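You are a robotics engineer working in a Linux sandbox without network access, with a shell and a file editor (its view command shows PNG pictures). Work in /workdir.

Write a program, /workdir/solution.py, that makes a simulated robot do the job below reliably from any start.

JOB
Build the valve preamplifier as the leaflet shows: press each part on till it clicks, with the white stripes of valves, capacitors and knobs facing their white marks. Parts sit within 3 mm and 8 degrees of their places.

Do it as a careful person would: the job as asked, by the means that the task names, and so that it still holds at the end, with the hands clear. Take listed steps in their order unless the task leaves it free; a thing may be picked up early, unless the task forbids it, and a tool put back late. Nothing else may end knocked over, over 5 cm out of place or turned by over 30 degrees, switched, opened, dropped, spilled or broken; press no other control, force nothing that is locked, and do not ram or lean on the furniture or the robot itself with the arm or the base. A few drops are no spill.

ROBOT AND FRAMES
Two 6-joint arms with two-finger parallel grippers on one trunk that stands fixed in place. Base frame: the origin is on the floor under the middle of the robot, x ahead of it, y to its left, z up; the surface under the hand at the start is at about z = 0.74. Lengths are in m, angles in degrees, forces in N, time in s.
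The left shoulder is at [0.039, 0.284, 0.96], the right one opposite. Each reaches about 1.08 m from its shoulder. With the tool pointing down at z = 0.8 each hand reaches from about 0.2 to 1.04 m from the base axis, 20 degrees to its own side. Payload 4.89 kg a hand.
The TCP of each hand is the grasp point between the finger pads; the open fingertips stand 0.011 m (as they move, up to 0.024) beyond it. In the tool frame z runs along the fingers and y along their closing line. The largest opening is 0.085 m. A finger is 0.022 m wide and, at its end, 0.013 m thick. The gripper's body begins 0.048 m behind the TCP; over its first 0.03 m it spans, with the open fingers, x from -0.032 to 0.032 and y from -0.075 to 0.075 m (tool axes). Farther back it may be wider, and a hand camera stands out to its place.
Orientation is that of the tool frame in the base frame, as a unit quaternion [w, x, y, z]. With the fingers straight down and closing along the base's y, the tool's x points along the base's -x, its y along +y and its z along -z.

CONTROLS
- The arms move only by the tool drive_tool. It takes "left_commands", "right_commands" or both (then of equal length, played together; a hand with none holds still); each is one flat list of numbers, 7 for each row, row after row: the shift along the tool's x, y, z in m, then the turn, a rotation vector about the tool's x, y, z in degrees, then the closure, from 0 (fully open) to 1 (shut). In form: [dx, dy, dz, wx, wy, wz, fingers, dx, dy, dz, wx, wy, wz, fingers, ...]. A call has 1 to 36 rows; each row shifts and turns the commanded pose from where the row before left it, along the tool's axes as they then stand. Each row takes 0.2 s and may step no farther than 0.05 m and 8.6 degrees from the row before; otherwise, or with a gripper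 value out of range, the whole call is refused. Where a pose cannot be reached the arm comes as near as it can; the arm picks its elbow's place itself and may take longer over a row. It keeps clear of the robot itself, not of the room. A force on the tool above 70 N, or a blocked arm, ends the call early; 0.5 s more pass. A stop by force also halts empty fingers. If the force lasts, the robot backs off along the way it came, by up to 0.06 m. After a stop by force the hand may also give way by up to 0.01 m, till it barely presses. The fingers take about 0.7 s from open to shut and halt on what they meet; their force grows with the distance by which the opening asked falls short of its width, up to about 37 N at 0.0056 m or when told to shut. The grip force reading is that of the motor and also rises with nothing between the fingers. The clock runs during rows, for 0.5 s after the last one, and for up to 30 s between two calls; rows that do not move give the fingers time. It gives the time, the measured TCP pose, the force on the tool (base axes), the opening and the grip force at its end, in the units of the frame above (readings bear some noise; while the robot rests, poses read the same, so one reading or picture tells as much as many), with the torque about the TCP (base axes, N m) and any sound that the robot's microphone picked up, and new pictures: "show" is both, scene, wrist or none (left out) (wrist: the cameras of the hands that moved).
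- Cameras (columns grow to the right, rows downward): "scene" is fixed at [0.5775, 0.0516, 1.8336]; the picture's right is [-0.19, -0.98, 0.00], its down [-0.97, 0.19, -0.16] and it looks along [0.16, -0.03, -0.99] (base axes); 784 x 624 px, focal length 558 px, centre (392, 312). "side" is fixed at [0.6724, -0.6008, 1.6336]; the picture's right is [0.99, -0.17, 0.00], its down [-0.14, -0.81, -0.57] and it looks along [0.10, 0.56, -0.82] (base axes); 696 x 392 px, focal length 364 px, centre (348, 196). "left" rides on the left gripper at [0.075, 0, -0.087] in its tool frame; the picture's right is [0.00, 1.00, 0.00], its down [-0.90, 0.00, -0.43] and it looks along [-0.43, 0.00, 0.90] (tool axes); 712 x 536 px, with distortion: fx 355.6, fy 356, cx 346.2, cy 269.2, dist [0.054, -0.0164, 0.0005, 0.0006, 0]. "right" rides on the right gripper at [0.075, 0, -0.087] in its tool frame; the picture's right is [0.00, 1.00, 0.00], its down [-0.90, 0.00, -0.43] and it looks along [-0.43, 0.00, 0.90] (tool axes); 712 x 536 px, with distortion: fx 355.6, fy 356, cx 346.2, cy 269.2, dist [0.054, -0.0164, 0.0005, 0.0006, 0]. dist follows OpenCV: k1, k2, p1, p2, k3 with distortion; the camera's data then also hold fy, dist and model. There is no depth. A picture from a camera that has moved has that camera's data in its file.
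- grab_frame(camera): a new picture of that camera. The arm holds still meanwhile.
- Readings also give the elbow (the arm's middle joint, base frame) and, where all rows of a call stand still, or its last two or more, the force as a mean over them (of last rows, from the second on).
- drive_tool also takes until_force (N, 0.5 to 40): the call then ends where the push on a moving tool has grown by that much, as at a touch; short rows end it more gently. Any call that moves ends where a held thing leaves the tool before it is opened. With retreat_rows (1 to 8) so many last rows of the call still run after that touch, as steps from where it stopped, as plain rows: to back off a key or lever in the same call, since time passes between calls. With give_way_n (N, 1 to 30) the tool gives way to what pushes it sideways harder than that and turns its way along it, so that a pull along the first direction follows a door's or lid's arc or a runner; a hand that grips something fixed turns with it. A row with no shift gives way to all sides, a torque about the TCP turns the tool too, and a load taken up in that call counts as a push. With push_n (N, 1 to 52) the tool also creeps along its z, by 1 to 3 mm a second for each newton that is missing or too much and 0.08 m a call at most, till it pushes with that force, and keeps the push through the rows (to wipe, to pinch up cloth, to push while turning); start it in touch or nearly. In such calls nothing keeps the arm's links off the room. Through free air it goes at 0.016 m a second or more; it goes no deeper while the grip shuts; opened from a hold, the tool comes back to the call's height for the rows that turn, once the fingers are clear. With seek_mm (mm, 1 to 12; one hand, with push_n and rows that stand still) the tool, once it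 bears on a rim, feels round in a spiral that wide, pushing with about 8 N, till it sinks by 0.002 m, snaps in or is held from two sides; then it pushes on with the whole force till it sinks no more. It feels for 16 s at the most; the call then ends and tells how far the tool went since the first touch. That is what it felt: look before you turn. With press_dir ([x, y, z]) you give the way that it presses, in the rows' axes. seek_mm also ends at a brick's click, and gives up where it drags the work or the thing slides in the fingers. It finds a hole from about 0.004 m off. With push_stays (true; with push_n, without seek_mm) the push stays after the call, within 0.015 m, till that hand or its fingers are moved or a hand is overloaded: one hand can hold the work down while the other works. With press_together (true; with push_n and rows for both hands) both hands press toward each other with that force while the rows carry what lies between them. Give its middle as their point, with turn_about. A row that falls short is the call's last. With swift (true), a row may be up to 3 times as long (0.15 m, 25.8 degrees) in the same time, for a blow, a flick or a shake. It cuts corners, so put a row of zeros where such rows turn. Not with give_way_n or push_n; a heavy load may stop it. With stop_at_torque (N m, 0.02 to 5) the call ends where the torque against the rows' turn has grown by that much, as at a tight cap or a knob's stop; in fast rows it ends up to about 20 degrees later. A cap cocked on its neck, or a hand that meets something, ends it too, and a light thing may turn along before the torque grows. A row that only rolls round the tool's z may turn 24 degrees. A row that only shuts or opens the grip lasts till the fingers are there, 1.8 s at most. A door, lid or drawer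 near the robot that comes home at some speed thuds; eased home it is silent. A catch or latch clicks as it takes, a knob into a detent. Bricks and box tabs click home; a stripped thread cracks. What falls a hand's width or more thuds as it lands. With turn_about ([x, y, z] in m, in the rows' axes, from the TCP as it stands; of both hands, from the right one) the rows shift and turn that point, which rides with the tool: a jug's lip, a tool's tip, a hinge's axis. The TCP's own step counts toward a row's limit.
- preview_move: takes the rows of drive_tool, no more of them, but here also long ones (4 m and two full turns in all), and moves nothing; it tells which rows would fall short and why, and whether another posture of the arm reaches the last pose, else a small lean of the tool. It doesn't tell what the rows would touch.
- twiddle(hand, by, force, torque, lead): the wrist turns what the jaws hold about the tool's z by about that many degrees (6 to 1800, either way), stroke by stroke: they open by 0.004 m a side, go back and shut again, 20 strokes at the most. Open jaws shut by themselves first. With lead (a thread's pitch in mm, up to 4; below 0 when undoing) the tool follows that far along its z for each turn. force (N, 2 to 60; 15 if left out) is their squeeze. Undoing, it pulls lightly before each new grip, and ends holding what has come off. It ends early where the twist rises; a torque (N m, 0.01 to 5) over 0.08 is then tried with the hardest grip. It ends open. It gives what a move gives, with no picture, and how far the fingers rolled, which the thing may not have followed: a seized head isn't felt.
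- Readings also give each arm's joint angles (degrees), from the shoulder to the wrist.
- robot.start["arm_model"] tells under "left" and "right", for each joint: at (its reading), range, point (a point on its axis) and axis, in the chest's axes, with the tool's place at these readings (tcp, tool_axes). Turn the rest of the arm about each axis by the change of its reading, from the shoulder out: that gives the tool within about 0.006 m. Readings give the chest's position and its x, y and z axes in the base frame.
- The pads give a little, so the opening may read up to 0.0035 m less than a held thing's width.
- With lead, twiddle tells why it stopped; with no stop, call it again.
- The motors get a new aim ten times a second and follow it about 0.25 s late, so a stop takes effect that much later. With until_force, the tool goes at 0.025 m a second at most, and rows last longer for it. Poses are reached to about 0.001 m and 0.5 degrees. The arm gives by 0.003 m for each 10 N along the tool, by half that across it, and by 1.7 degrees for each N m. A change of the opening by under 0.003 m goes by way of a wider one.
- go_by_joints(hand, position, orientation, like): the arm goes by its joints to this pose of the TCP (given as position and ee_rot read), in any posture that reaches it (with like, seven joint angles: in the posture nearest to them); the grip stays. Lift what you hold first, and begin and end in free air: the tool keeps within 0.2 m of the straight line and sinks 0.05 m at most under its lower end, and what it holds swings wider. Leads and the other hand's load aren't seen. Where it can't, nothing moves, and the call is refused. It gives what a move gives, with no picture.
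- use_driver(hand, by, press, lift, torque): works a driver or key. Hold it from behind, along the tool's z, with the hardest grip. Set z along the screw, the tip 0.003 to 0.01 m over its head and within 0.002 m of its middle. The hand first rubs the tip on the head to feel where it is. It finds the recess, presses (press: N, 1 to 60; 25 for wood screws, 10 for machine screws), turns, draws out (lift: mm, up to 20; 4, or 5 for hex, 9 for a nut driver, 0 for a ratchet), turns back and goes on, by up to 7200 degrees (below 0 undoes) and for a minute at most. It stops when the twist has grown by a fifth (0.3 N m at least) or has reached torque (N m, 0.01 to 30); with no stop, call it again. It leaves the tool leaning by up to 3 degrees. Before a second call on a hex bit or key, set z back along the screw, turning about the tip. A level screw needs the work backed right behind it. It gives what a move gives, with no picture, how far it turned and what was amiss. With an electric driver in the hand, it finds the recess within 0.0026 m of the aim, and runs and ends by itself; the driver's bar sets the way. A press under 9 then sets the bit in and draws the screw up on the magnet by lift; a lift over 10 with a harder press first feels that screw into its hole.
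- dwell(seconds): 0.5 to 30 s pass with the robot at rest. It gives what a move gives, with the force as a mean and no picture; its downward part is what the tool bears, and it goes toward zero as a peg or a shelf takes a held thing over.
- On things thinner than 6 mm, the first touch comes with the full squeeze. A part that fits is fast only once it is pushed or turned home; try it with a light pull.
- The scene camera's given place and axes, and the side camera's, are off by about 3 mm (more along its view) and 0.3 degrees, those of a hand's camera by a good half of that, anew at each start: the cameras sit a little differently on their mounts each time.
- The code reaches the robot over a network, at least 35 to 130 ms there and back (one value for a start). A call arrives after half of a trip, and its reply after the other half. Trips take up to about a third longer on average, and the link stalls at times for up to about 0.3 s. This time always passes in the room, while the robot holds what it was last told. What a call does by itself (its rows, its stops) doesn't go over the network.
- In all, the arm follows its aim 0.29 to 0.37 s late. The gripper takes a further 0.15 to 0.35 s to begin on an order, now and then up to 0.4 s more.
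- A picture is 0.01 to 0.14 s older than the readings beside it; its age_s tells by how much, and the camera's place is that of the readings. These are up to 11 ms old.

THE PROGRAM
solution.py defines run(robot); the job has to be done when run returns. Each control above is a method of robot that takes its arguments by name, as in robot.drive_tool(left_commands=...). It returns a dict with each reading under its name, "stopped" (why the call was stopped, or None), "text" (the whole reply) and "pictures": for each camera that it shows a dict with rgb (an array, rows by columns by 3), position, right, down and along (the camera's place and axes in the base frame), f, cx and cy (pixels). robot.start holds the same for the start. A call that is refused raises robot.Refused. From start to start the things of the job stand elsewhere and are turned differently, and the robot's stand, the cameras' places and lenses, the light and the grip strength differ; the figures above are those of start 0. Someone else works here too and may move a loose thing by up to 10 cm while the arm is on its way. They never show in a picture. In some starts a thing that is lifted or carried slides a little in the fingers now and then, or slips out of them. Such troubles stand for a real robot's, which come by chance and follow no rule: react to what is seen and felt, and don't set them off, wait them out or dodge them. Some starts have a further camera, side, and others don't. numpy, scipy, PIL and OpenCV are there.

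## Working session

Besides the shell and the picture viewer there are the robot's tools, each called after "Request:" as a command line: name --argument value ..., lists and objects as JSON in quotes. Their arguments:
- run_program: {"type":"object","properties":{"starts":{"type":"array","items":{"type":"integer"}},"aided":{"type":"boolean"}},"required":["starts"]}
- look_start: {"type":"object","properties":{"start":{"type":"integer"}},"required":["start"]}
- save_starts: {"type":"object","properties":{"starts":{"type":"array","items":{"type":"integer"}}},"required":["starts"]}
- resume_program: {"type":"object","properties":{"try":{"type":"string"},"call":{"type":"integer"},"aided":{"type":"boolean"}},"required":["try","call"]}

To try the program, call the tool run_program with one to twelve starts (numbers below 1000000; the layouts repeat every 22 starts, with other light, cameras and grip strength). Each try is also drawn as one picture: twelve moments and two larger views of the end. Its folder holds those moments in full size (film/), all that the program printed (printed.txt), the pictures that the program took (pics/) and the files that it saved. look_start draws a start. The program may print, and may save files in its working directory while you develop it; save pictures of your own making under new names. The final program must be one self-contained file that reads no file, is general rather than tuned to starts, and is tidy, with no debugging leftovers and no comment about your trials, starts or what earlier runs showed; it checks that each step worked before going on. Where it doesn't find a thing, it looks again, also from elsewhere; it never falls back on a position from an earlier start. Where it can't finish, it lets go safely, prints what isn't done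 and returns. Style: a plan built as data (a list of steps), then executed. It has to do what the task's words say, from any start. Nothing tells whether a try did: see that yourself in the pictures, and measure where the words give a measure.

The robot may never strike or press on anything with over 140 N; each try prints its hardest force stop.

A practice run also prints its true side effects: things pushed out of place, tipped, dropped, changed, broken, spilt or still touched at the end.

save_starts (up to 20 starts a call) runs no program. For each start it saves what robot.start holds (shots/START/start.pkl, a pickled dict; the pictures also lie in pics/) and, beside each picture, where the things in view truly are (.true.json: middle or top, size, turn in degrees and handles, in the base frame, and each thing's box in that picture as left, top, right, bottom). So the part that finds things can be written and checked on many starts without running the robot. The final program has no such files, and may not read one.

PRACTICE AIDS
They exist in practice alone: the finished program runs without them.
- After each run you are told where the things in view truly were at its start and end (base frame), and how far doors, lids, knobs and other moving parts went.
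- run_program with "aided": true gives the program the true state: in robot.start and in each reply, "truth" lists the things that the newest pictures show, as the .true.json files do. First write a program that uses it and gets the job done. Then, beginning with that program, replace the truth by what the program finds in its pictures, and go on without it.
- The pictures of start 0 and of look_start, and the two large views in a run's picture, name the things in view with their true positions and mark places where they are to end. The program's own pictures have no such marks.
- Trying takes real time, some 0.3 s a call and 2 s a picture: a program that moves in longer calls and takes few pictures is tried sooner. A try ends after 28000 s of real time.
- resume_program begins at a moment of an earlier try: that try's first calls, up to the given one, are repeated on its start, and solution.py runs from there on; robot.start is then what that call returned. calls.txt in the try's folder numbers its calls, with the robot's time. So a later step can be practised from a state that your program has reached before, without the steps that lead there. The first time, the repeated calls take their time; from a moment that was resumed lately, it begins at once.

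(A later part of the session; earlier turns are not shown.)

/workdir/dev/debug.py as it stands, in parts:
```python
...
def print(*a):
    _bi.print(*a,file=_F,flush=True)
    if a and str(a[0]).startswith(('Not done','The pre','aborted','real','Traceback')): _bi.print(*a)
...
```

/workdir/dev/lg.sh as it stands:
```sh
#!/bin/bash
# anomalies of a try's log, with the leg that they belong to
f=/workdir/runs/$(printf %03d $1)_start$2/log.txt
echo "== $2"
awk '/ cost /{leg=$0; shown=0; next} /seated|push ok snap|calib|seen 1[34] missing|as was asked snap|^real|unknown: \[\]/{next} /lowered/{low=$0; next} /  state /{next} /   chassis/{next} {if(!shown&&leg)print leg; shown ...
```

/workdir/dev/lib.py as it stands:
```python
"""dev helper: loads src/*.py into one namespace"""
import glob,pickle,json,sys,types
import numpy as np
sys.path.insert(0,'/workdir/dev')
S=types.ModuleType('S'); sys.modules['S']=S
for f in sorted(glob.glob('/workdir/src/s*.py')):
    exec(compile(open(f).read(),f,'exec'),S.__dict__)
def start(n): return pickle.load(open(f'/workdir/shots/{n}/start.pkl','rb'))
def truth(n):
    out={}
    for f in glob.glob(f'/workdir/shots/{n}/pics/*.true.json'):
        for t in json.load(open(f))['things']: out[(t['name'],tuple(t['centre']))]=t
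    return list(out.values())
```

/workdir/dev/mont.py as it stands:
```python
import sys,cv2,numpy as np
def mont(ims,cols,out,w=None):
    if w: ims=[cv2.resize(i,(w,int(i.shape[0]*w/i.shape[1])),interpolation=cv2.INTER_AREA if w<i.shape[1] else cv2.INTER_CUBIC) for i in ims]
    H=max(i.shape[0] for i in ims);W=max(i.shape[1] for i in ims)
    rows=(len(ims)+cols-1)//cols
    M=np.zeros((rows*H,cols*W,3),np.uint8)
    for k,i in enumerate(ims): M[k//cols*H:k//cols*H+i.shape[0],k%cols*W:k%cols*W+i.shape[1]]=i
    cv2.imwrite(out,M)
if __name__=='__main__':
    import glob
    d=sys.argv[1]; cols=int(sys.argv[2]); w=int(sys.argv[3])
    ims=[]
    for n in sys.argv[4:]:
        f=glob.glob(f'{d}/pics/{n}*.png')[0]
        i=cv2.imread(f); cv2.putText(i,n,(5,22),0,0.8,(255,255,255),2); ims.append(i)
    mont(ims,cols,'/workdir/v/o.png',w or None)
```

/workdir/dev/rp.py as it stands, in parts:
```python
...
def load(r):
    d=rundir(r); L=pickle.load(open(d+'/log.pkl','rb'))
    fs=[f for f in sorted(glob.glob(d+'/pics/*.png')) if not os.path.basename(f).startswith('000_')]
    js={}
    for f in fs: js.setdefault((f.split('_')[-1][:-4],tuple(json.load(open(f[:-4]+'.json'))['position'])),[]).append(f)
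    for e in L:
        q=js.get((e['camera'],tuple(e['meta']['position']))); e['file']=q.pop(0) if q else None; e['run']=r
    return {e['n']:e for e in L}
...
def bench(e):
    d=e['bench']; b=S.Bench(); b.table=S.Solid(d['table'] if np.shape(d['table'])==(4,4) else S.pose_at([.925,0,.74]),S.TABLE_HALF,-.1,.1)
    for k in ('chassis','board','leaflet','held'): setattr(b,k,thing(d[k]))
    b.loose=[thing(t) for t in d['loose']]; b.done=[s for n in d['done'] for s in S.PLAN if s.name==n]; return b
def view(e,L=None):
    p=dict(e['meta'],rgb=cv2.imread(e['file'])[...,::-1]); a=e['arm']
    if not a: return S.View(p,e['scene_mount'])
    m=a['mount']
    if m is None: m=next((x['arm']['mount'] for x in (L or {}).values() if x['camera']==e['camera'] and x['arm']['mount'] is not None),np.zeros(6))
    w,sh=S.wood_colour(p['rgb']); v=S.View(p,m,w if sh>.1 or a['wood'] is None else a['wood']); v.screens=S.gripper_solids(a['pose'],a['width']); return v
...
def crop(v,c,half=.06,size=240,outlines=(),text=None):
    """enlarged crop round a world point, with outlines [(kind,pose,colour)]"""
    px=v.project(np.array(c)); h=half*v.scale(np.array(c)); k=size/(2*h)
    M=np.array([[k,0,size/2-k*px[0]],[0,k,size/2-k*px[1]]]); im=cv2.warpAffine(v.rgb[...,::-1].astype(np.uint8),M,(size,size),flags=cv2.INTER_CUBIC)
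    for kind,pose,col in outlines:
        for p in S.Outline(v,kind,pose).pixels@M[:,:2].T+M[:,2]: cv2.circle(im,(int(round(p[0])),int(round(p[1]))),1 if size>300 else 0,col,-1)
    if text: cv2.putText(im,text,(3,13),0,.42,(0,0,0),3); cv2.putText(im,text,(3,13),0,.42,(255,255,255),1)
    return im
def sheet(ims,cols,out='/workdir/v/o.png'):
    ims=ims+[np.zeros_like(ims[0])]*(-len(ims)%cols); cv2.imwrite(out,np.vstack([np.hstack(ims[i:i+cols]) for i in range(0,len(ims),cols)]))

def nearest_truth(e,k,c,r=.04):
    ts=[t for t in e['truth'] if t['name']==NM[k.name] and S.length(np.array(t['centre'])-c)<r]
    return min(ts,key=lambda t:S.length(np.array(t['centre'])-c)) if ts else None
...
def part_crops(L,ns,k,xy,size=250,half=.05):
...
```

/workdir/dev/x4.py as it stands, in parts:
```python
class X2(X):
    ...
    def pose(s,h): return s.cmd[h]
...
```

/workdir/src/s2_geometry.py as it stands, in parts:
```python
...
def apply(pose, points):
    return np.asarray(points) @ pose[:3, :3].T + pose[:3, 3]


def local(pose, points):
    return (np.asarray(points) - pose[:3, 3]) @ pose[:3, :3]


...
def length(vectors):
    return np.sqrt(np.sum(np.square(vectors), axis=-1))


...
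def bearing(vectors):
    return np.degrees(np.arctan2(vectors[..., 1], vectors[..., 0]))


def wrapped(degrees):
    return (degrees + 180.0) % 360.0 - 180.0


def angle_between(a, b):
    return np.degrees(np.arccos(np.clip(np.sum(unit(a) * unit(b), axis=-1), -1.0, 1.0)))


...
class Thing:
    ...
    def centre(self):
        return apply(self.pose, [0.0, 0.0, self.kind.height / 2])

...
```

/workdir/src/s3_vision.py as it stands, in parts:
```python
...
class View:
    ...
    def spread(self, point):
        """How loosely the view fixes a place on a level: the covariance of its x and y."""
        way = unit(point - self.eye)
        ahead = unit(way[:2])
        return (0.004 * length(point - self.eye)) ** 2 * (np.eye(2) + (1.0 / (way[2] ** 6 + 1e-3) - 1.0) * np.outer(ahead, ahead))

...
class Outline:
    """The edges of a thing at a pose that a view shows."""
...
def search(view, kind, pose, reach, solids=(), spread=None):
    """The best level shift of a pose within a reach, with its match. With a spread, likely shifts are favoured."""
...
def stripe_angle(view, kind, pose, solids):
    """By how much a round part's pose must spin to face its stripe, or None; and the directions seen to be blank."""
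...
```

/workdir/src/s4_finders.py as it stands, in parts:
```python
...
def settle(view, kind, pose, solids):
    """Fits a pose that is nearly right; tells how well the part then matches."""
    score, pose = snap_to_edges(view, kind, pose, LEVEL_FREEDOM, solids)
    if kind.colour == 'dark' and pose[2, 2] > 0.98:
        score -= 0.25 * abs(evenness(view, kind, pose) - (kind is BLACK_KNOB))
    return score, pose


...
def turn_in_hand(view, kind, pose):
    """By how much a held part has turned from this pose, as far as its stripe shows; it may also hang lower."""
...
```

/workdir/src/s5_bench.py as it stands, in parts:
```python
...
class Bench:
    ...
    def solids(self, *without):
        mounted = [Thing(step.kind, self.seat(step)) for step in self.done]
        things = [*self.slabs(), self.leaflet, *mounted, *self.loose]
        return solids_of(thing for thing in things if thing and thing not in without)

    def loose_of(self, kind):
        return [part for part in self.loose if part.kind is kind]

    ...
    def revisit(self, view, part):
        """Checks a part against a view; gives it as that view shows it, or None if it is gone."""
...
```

View /workdir/v/o.png

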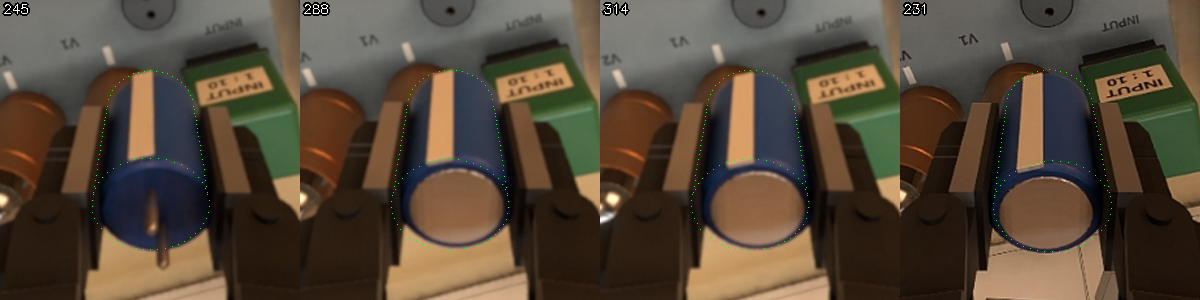

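View /workdir/v/o2.png

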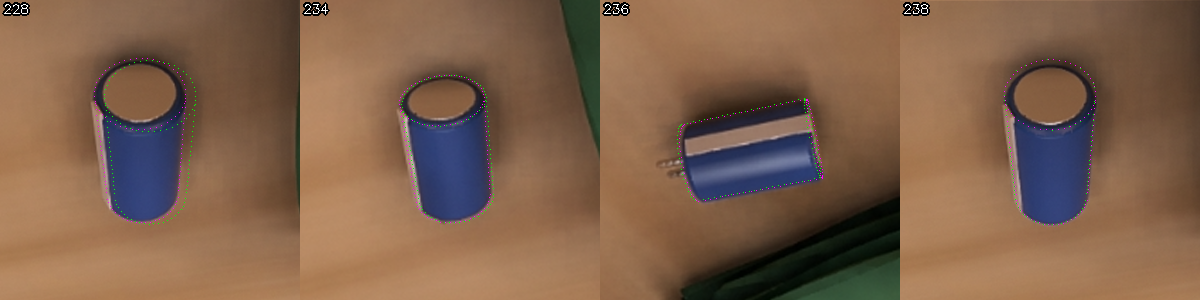

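```bash
cd /workdir; for s in 49 55 56; do W=135 dev/lg.sh 10 $s 44; done
```

```text
== 49
 41 106 prepared; unknown: [('capacitor[0.641, 0.061, 0.753]L', 0.21, True, False), ('capacitor[0.667, 0.223, 0.753]L', 0.21, True, Fal
140 364 transformer INPUT: green transformer[0.879, 0.308, 0.78] left tilt 0 h 44 w 45 to [0.7, 0.34, 0.751] cost 3.5
147 385 l the held thing left the tool F [0.4, 0.8, -0.5] w 0.0
Setback: the green transformer has left the fingers
150 390 seen +green transformer[0.879, 0.307, 0.78]
164 426 transformer INPUT: green transformer[0.7, 0.339, 0.78] right tilt 30 h 44 w 37 seat cost 0.4
173 451 r the held thing left the tool thud F [-1.1, 1.9, 0.6] w 0.0
Setback: the right arm was stopped on its way
175 456 seen +green transformer[0.653, 0.236, 0.78]
180 477 transformer INPUT: green transformer[0.652, 0.243, 0.78] right tilt 0 h 45 w 37 seat cost 0.4
190 503 lowered 10.6 err[-2.0, 12.0, 12.0] yaw11 tilt0/90
191 520 r push F [-1.4, -2.4, 5.6] w 0.0381 [-0.005, 0.003, -0.0007]
192 537 r push F [2.8, -1.2, 5.7] w 0.0381 [-0.0021, -0.0054, -0.0004]
Setback: transformer INPUT did not click
204 570 transformer INPUT: green transformer[0.651, 0.239, 0.78] right tilt 15 h 44 w 37 seat cost 0.3
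219 601 lowered 10.5 err[-2.0, 15.0, 12.0] yaw-149 tilt0/90
220 619 r push F [-2.5, -2.2, 4.7] w 0.038 [-0.005, 0.0028, -0.0004]
221 636 r push F [-1.8, -4.7, 7.1] w 0.038 [-0.0049, 0.0019, -0.0005]
Setback: transformer INPUT did not click
235 669 transformer INPUT: green transformer[0.652, 0.24, 0.78] right tilt 15 h 44 w 37 seat cost 0.3
245 695 lowered 14.3 err[-1.0, 14.0, 15.0] yaw-177 tilt0/88
246 712 r push F [0.7, -3.1, 6.1] w 0.0383 [-0.0057, 0.0, -0.0009]
247 729 r push F [-1.2, -3.0, 6.3] w 0.0383 [-0.0052, 0.0029, -0.0005]
Setback: transformer INPUT did not click
256 749 transformer OUTPUT: yellow transformer[0.939, 0.113, 0.785] left tilt 45 h 42 w 37 seat cost 1.1
277 793 seen -green transformer[0.653, 0.239, 0.78]
280 805 seen +green transformer[0.654, 0.234, 0.78]
311 887 right capacitor: capacitor[0.677, 0.204, 0.753]L left tilt 90 h 16 w 53 to [0.7, 0.459, 0.753]L cost 17.2
308 881 lowered 9.0 err[0.0, 0.0, 0.0] yaw-1 tilt0/0
Setback: did not close on the capacitor
343 1016 right capacitor: capacitor[0.701, 0.481, 0.753]L left tilt 45 h 38 w 26 to [0.723, 0.171, 0.756] cost 6.7
339 1008 lowered -0.2 err[2.0, 0.0, -0.0] yaw-84 tilt90/90
Setback: met something on the way down to the capacitor
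aborted by the logger
== 55
 41 114 prepared; unknown: [('valve[0.772, 0.092, 0.791]', 0.17, True, False)] real 208
 41 114 valve V2: valve[0.656, 0.017, 0.786] right tilt 0 h 50 w 30 seat cost 0.5
 52 144 lowered 10.2 err[1.0, 1.0, 0.0] yaw-1 tilt0/0
 53 162 r push F [0.9, -1.3, 7.4] w 0.0283 [-0.002, -0.0046, 0.0]
 54 179 r push F [-1.2, -1.1, 8.3] w 0.0283 [-0.0048, 0.0029, 0.0]
Setback: valve V2 did not click
159 440 shield V1: shield[0.973, -0.438, 0.774] right tilt 15 h 62 w 44 seat cost 0.2
166 456 r the held thing left the tool F [-0.8, 0.6, 0.6] w 0.0
Setback: the shield has left the fingers
169 462 seen +shield[0.906, -0.376, 0.774]
171 469 shield V1: shield[0.916, -0.376, 0.774] right tilt 0 h 62 w 44 seat cost 0.1
Setback: did not close on the shield
196 533 shield V3: shield[0.921, -0.38, 0.774] right tilt 0 h 62 w 44 seat cost 0.1
194 530 lowered -0.8 err[0.0, -1.0, 0.0] yaw-69 tilt0/0
Setback: did not close on the shield
209 564 shield V3: shield[0.922, -0.379, 0.774] right tilt 0 h 62 w 44 seat cost 0.1
Setback: did not close on the shield
224 598 seen -shield[0.921, -0.379, 0.774]
226 603 seen +shield[0.939, -0.378, 0.762]L
241 647 shield V3: shield[0.68, -0.44, 0.762]L right tilt 30 h 61 w 44 seat cost 0.8
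249 665 r the held thing left the tool thud F [-1.4, -1.1, -0.6] w 0.0001
Setback: the right arm was stopped on its way
252 670 seen +shield[0.765, -0.405, 0.774]
254 677 shield V3: shield[0.766, -0.405, 0.774] right tilt 0 h 62 w 44 seat cost 0.1
Setback: did not close on the shield
263 700 seen -shield[0.766, -0.405, 0.774] +shield[0.75, -0.44, 0.774]
267 712 shield V3: shield[0.748, -0.444, 0.774] right tilt 0 h 62 w 44 seat cost 0.1
Setback: did not close on the shield
aborted by the logger
== 56
 39 112 prepared; unknown: [('valve[0.63, -0.047, 0.786]', 0.21, True, False), ('valve[0.96, -0.008, 0.786]', 0.25, True, False)] real 
182 481 transformer OUTPUT: yellow transformer[0.699, 0.34, 0.78] right tilt 30 h 44 w 37 seat cost 0.4
195 515 lowered 14.1 err[0.0, -1.0, 3.0] yaw180 tilt0/4
196 524 r push ok F [-1.4, -1.0, 0.3] w 0.038 [0.002, -0.0005, -0.0042]
197 532 r push ok F [-0.6, 0.0, 0.8] w 0.038 [-0.0011, -0.001, -0.0009]
Setback: transformer OUTPUT did not click
210 566 transformer OUTPUT: yellow transformer[0.692, 0.333, 0.78] right tilt 30 h 44 w 37 seat cost 0.4
212 571 seen -yellow transformer[0.692, 0.333, 0.78]
214 578 seen +yellow transformer[0.692, 0.325, 0.78]
216 586 transformer OUTPUT: yellow transformer[0.7, 0.339, 0.78] right tilt 30 h 44 w 37 seat cost 0.5
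219 597 seen -yellow transformer[0.7, 0.339, 0.78]
221 604 seen +yellow transformer[0.692, 0.324, 0.78]
223 611 transformer OUTPUT: yellow transformer[0.697, 0.337, 0.78] right tilt 30 h 44 w 37 seat cost 0.4
226 622 seen -yellow transformer[0.697, 0.337, 0.78]
228 629 seen +yellow transformer[0.692, 0.324, 0.78]
230 636 transformer OUTPUT: yellow transformer[0.7, 0.338, 0.78] right tilt 30 h 44 w 37 seat cost 0.4
233 647 seen -yellow transformer[0.7, 0.338, 0.78]
235 655 seen +yellow transformer[0.692, 0.322, 0.78]
237 662 transformer OUTPUT: yellow transformer[0.697, 0.335, 0.78] right tilt 30 h 44 w 37 seat cost 0.4
249 695 lowered 10.7 err[0.0, 3.0, 12.0] yaw-50 tilt0/90
250 712 r push F [1.9, -1.0, 5.4] w 0.0379 [-0.003, -0.0046, 0.0001]
251 729 r push F [-0.3, -3.8, 6.3] w 0.0379 [-0.0051, 0.0024, 0.0001]
Setback: transformer OUTPUT did not click
264 762 transformer OUTPUT: yellow transformer[0.691, 0.331, 0.78] right tilt 30 h 44 w 37 seat cost 0.4
273 784 lowered 63.9 err[0.0, -4.0, 11.0] yaw-23 tilt0/90
Setback: transformer OUTPUT did not click
288 826 transformer OUTPUT: yellow transformer[0.701, 0.337, 0.78] right tilt 30 h 44 w 37 seat cost 0.4
301 859 lowered 10.7 err[-0.0, 7.0, 11.0] yaw78 tilt0/90
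302 876 r push F [-1.4, -3.3, 6.9] w 0.038 [-0.0044, 0.0027, 0.0]
303 893 r push F [1.3, -2.9, 5.3] w 0.038 [-0.0023, -0.0055, -0.0001]
Setback: transformer OUTPUT did not click
315 924 transformer OUTPUT: yellow transformer[0.692, 0.33, 0.78] right tilt 30 h 44 w 37 seat cost 0.4
317 929 seen -yellow transformer[0.692, 0.33, 0.78]
319 936 seen +yellow transformer[0.694, 0.322, 0.78]
321 943 transformer OUTPUT: yellow transformer[0.699, 0.334, 0.78] right tilt 30 h 44 w 37 seat cost 0.4
333 975 lowered 10.4 err[-0.0, 3.0, 12.0] yaw94 tilt0/90
334 993 r push F [-1.2, -3.4, 6.1] w 0.0381 [-0.0051, 0.0025, -0.0001]
335 1010 r push pop F [3.3, 0.0, 5.0] w 0.0381 [0.0005, -0.0056, 0.0]
Setback: transformer OUTPUT did not click
347 1041 transformer OUTPUT: yellow transformer[0.693, 0.329, 0.78] right tilt 30 h 44 w 37 seat cost 0.4
349 1045 seen -yellow transformer[0.693, 0.329, 0.78]
351 1052 seen +yellow transformer[0.695, 0.322, 0.78]
353 1060 transformer OUTPUT: yellow transformer[0.703, 0.335, 0.78] right tilt 30 h 44 w 37 seat cost 0.4
356 1071 seen -yellow transformer[0.703, 0.335, 0.78]
```

```bash
cd /workdir/dev; cat > /tmp/x.py <<'E'
import sys; sys.path.insert(0,'/workdir/dev')
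from rp import *
L=load((10,49)); ims=part_crops(L,[n for n in L if 175<n<183],S.INPUT,(.652,.24),240,.06)[:3]
L=load((10,56)); ims+=part_crops(L,[n for n in L if 204<n<218],S.OUTPUT,(.695,.33),240,.06)[:4]
L=load((10,55)); ims+=part_crops(L,[n for n in L if 169<n<175],S.SHIELD,(.915,-.378),240,.06)[:2]+part_crops(L,[n for n in L if 226<n<232],S.SHIELD,(.935,-.378),240,.06)[:2]+part_crops(L,[n for n in L if 236<n<245],S.SHIELD,(.68,-.44),240,.06)[:2]+part_crops(L,[n for n in L if 252<n<258],S.SHIELD,(.766,-.41),240,.06)[:2]
sheet(ims,5)
E
python3 /tmp/x.py
```

```text
177 inspect d 0.17 top True face True axis [0. 0. 1.] err [0.0, -5.0, 12.0] (-118.0, 90)
180 pick d 0.22 top True face True axis [0. 0. 1.] err [-3.0, -11.0, 12.0] (-118.0, 90)
182 pick d 0.22 top True face True axis [0. 0. 1.] err [-4.0, -13.0, 12.0] (-118.0, 90)
210 inspect d 0.21 top True face True axis [0. 0. 1.] err [-2.0, -3.0, 11.0] (-150.0, 90)
212 pick d 0.19 top True face True axis [0. 0. 1.] err [-2.0, -3.0, 11.0] (-150.0, 90)
216 inspect d 0.17 top True face True axis [0. 0. 1.] err [6.0, 3.0, 11.0] (-150.0, 90)
171 inspect d 0.21 top True face True axis [0. 0. 1.] err [-11.0, 14.0, 12.0] (40.0, 90)
173 pick d 0.23 top True face True axis [0. 0. 1.] err [-13.0, 12.0, 12.0] (40.0, 90)
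228 inspect d 0.22 top True face True axis [1. 0. 0.] err [-1.0, 1.0, -0.0] (90.0, 90)
230 pick d 0.21 top True face True axis [1. 0. 0.] err [-0.0, 1.0, -0.0] (90.0, 90)
243 pick d 0.22 top True face True axis [ 0.96 -0.27  0.  ] err [0.0, -0.0, 1.0] (75.0, 90)
254 inspect d 0.22 top True face True axis [0. 0. 1.] err [-10.0, 7.0, 12.0] (61.0, 90)
256 pick d 0.23 top True face True axis [0. 0. 1.] err [-10.0, 7.0, 12.0] (61.0, 90)
```

View /workdir/v/o.png

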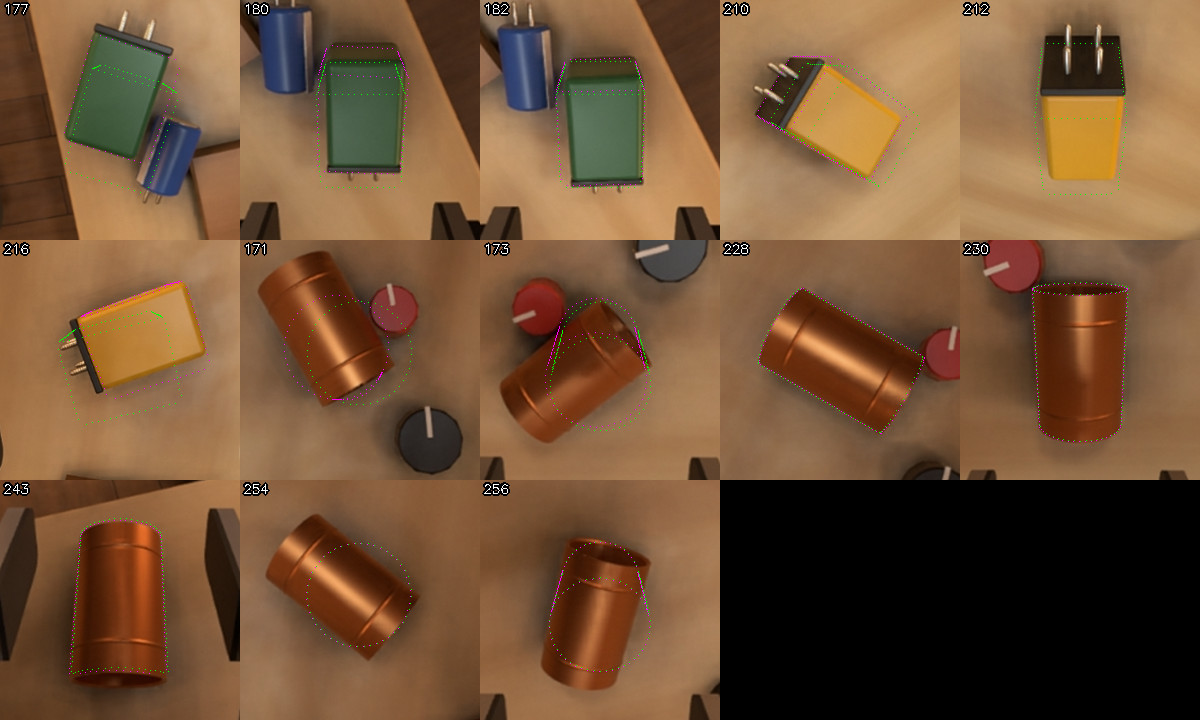

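```bash
cd /workdir/dev; cat > t_rev.py <<'E'
"""replays every close view of every loose part; prints wrong results and score statistics"""
from rp import *
import sys,collections
from multiprocessing import Pool
def job(r):
    L=load(r); out=[]
    for n,e in L.items():
        if not e['arm'] or not e['file'] or not e['truth'] or e['arm']['mount'] is None: continue
        b=bench(e); v=None
        for p in list(b.loose):
            if S.length(p.centre-e['meta']['position'])>S.CLOSE: continue
            v=v or view(e,L); k=p.kind; so=b.solids(p,b.board); sh=S.Outline(v,k,p.pose,so).share
            t=nearest_truth(e,k,p.centre)
            if sh<.55 or not t: continue
            sc,P=S.settle(v,k,S.search(v,k,p.pose,.012,so,p.spread+v.spread(p.centre)+1e-6*np.eye(2))[1],so)
            c=S.apply(P,[0,0,(k.height-k.pins)/2]); tilt=S.angle_between(P[:3,2],S.Z)
            ok=abs(c[2]-t['centre'][2])<.004 and abs(abs(tilt-90)-abs(t['tilt']-90))<10 and S.length(c-t['centre'])<.008
            out.append((k.name+('' if p.is_upright else 'L'),ok,sh>.8,sc,r,n))
    return out
if __name__=='__main__':
    R=sum(Pool(2).map(job,[(10,s) for s in (45,46,60,63,48,49,50,51,53,54,55,56)]),[])
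    for k in sorted({x[0] for x in R}):
        for ok in (True,False):
            s=np.array([x[3] for x in R if x[0]==k and x[1]==ok and x[2]])
            if len(s): print(k,ok,len(s),np.percentile(s,[0,5,25,50,100]).round(2))
E
time python3 t_rev.py; cat > /tmp/x.py <<'E'
import sys; sys.path.insert(0,'/workdir/dev')
from rp import *
L=load((10,48)); ims=[]
for xy in ((.839,.327),(.672,.065)):
  for n,e in L.items():
    if n>240 or not e['arm']: continue
    b=bench(e); ps=[p for p in b.loose_of(S.CAPACITOR) if S.length(p.centre[:2]-xy)<.03 and not p.knows_top]
    if ps:
        v=view(e,L); p=ps[0]; b.revisit(v,p)
        if p.knows_top: print(n,p.centre.round(3),p.pose[:3,2].round(2),nearest_truth(e,S.CAPACITOR,p.centre)['yaw'],S.local(p.pose,v.eye).round(3)); ims.append(crop(v,p.centre,.05,300,[(p.kind,p.pose,(0,255,0))],str(n)))
for r,n in (((10,48),288),((10,48),314),((10,50),231)):
    M=load(r); e=M[n]; v=view(e,M); P=e['arm']['pose']@e['arm']['load']; k=S.CAPACITOR
    t=nearest_truth(e,k,P[:3,3]+[0,0,.02]); print(n,'az',S.bearing(S.local(P,v.eye)).round(),'true',S.wrapped(t['yaw']-90-S.bearing(P[:3,0])).round(),'plain',S.stripe_angle(v,k,P,[])[0],'hand',S.turn_in_hand(v,k,P),'w',e['arm']['width'],'mount',e['arm']['mount'].round(4),'true y',S.local(e['arm']['pose'],t['centre']).round(4))
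sheet(ims,4)
E
python3 /tmp/x.py; grep "left capacitor" ../runs/010_start48/log.txt | head -3
```

```text
black knob True 108 [0.52 0.67 0.84 0.89 0.99]
capacitor True 39 [0.84 0.86 0.87 0.88 0.96]
capacitor False 5 [0.91 0.91 0.92 0.94 1.  ]
capacitorL True 147 [0.62 0.69 0.83 0.89 1.  ]
capacitorL False 18 [0.74 0.8  0.82 0.93 0.99]
green transformer True 53 [0.76 0.79 0.84 0.91 1.  ]
green transformer False 14 [0.46 0.55 0.64 0.73 0.91]
red knob True 106 [0.91 0.94 0.96 0.98 1.  ]
shield True 95 [0.85 0.88 0.93 0.97 1.  ]
shield False 13 [0.4  0.46 0.59 0.65 0.76]
shieldL True 2 [0.97 0.97 0.97 0.97 0.98]
valve True 168 [0.49 0.62 0.76 0.79 0.88]
valve False 17 [0.5  0.54 0.7  0.76 0.82]
yellow transformer True 47 [0.73 0.78 0.89 0.93 1.  ]
yellow transformer False 26 [0.38 0.39 0.42 0.53 0.75]
18 [0.838 0.328 0.753] [ 1.   -0.09 -0.  ] 85.0 [-0.162 -0.032  0.153]
7 [0.671 0.065 0.753] [-0.6 -0.8 -0. ] 143.0 [-0.239  0.136  0.133]
288 az -15.0 true 1.0 plain 354.3246443132257 hand -7.065470841999286 w 0.0269 mount [-0.0013  0.0001 -0.0031  0.0005 -0.001   0.0013] true y [0.001  0.0003 0.018 ]
314 az -15.0 true 1.0 plain 353.7601214163841 hand -10.469347878724648 w 0.0267 mount [-0.0013  0.0001 -0.0031  0.0005 -0.001   0.0013] true y [0.0004 0.0001 0.0192]
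231 az -13.0 true -1.0 plain 6.063167937306255 hand 5.124475842585554 w 0.0268 mount [-0.0009 -0.0011  0.0012  0.0016  0.      0.0032] true y [0.0001 0.0004 0.0194]
214   544 left capacitor: capacitor[0.672, 0.065, 0.753]L left tilt 45 h 38 w 26 to [0.706, 0.206, 0.756] cost 6.0
216   552 left capacitor: capacitor[0.672, 0.066, 0.753]L left tilt 30 h 42 w 26 to [0.705, 0.207, 0.756] cost 6.9
237   600 left capacitor: capacitor[0.705, 0.208, 0.777] left tilt 0 h 35 w 26 seat cost 0.1
real	1m39.449s
user	2m26.424s
sys	0m8.531s
```

View /workdir/v/o.png

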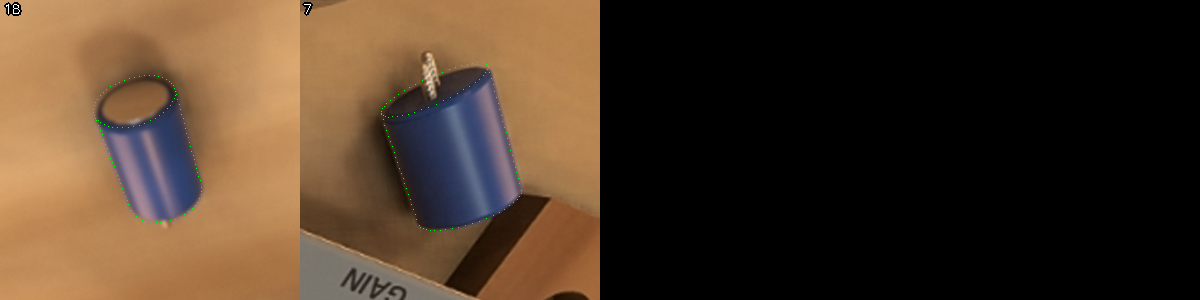

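```bash
cd /workdir; wc -l src/*; ls dev; ls runs 2>/dev/null || ls
```

```text
  103 src/s1_head.py
  320 src/s2_geometry.py
  361 src/s3_vision.py
  266 src/s4_finders.py
  149 src/s5_bench.py
  342 src/s6_planner.py
  115 src/s7_arm.py
  287 src/s8_builder.py
 1943 total
ba0.py
build.py
cal0.pkl
cam.py
colstat.py
debug.py
ed.py
kin.py
lg.sh
lib.py
mont.py
rp.py
t_big.py
t_f.py
t_hand.py
t_loc.py
t_parts.py
t_plan.py
t_rev.py
t_w.py
x1.py
x2.py
x3.py
x4.py
xch.py
xlib.py
003_start0
004_start0
005_start8
006_start8
007_start8
008_start0
009_start1
009_start2
009_start3
010_start45
010_start46
010_start48
010_start49
010_start50
010_start51
010_start53
010_start54
010_start55
010_start56
010_start60
010_start63
```

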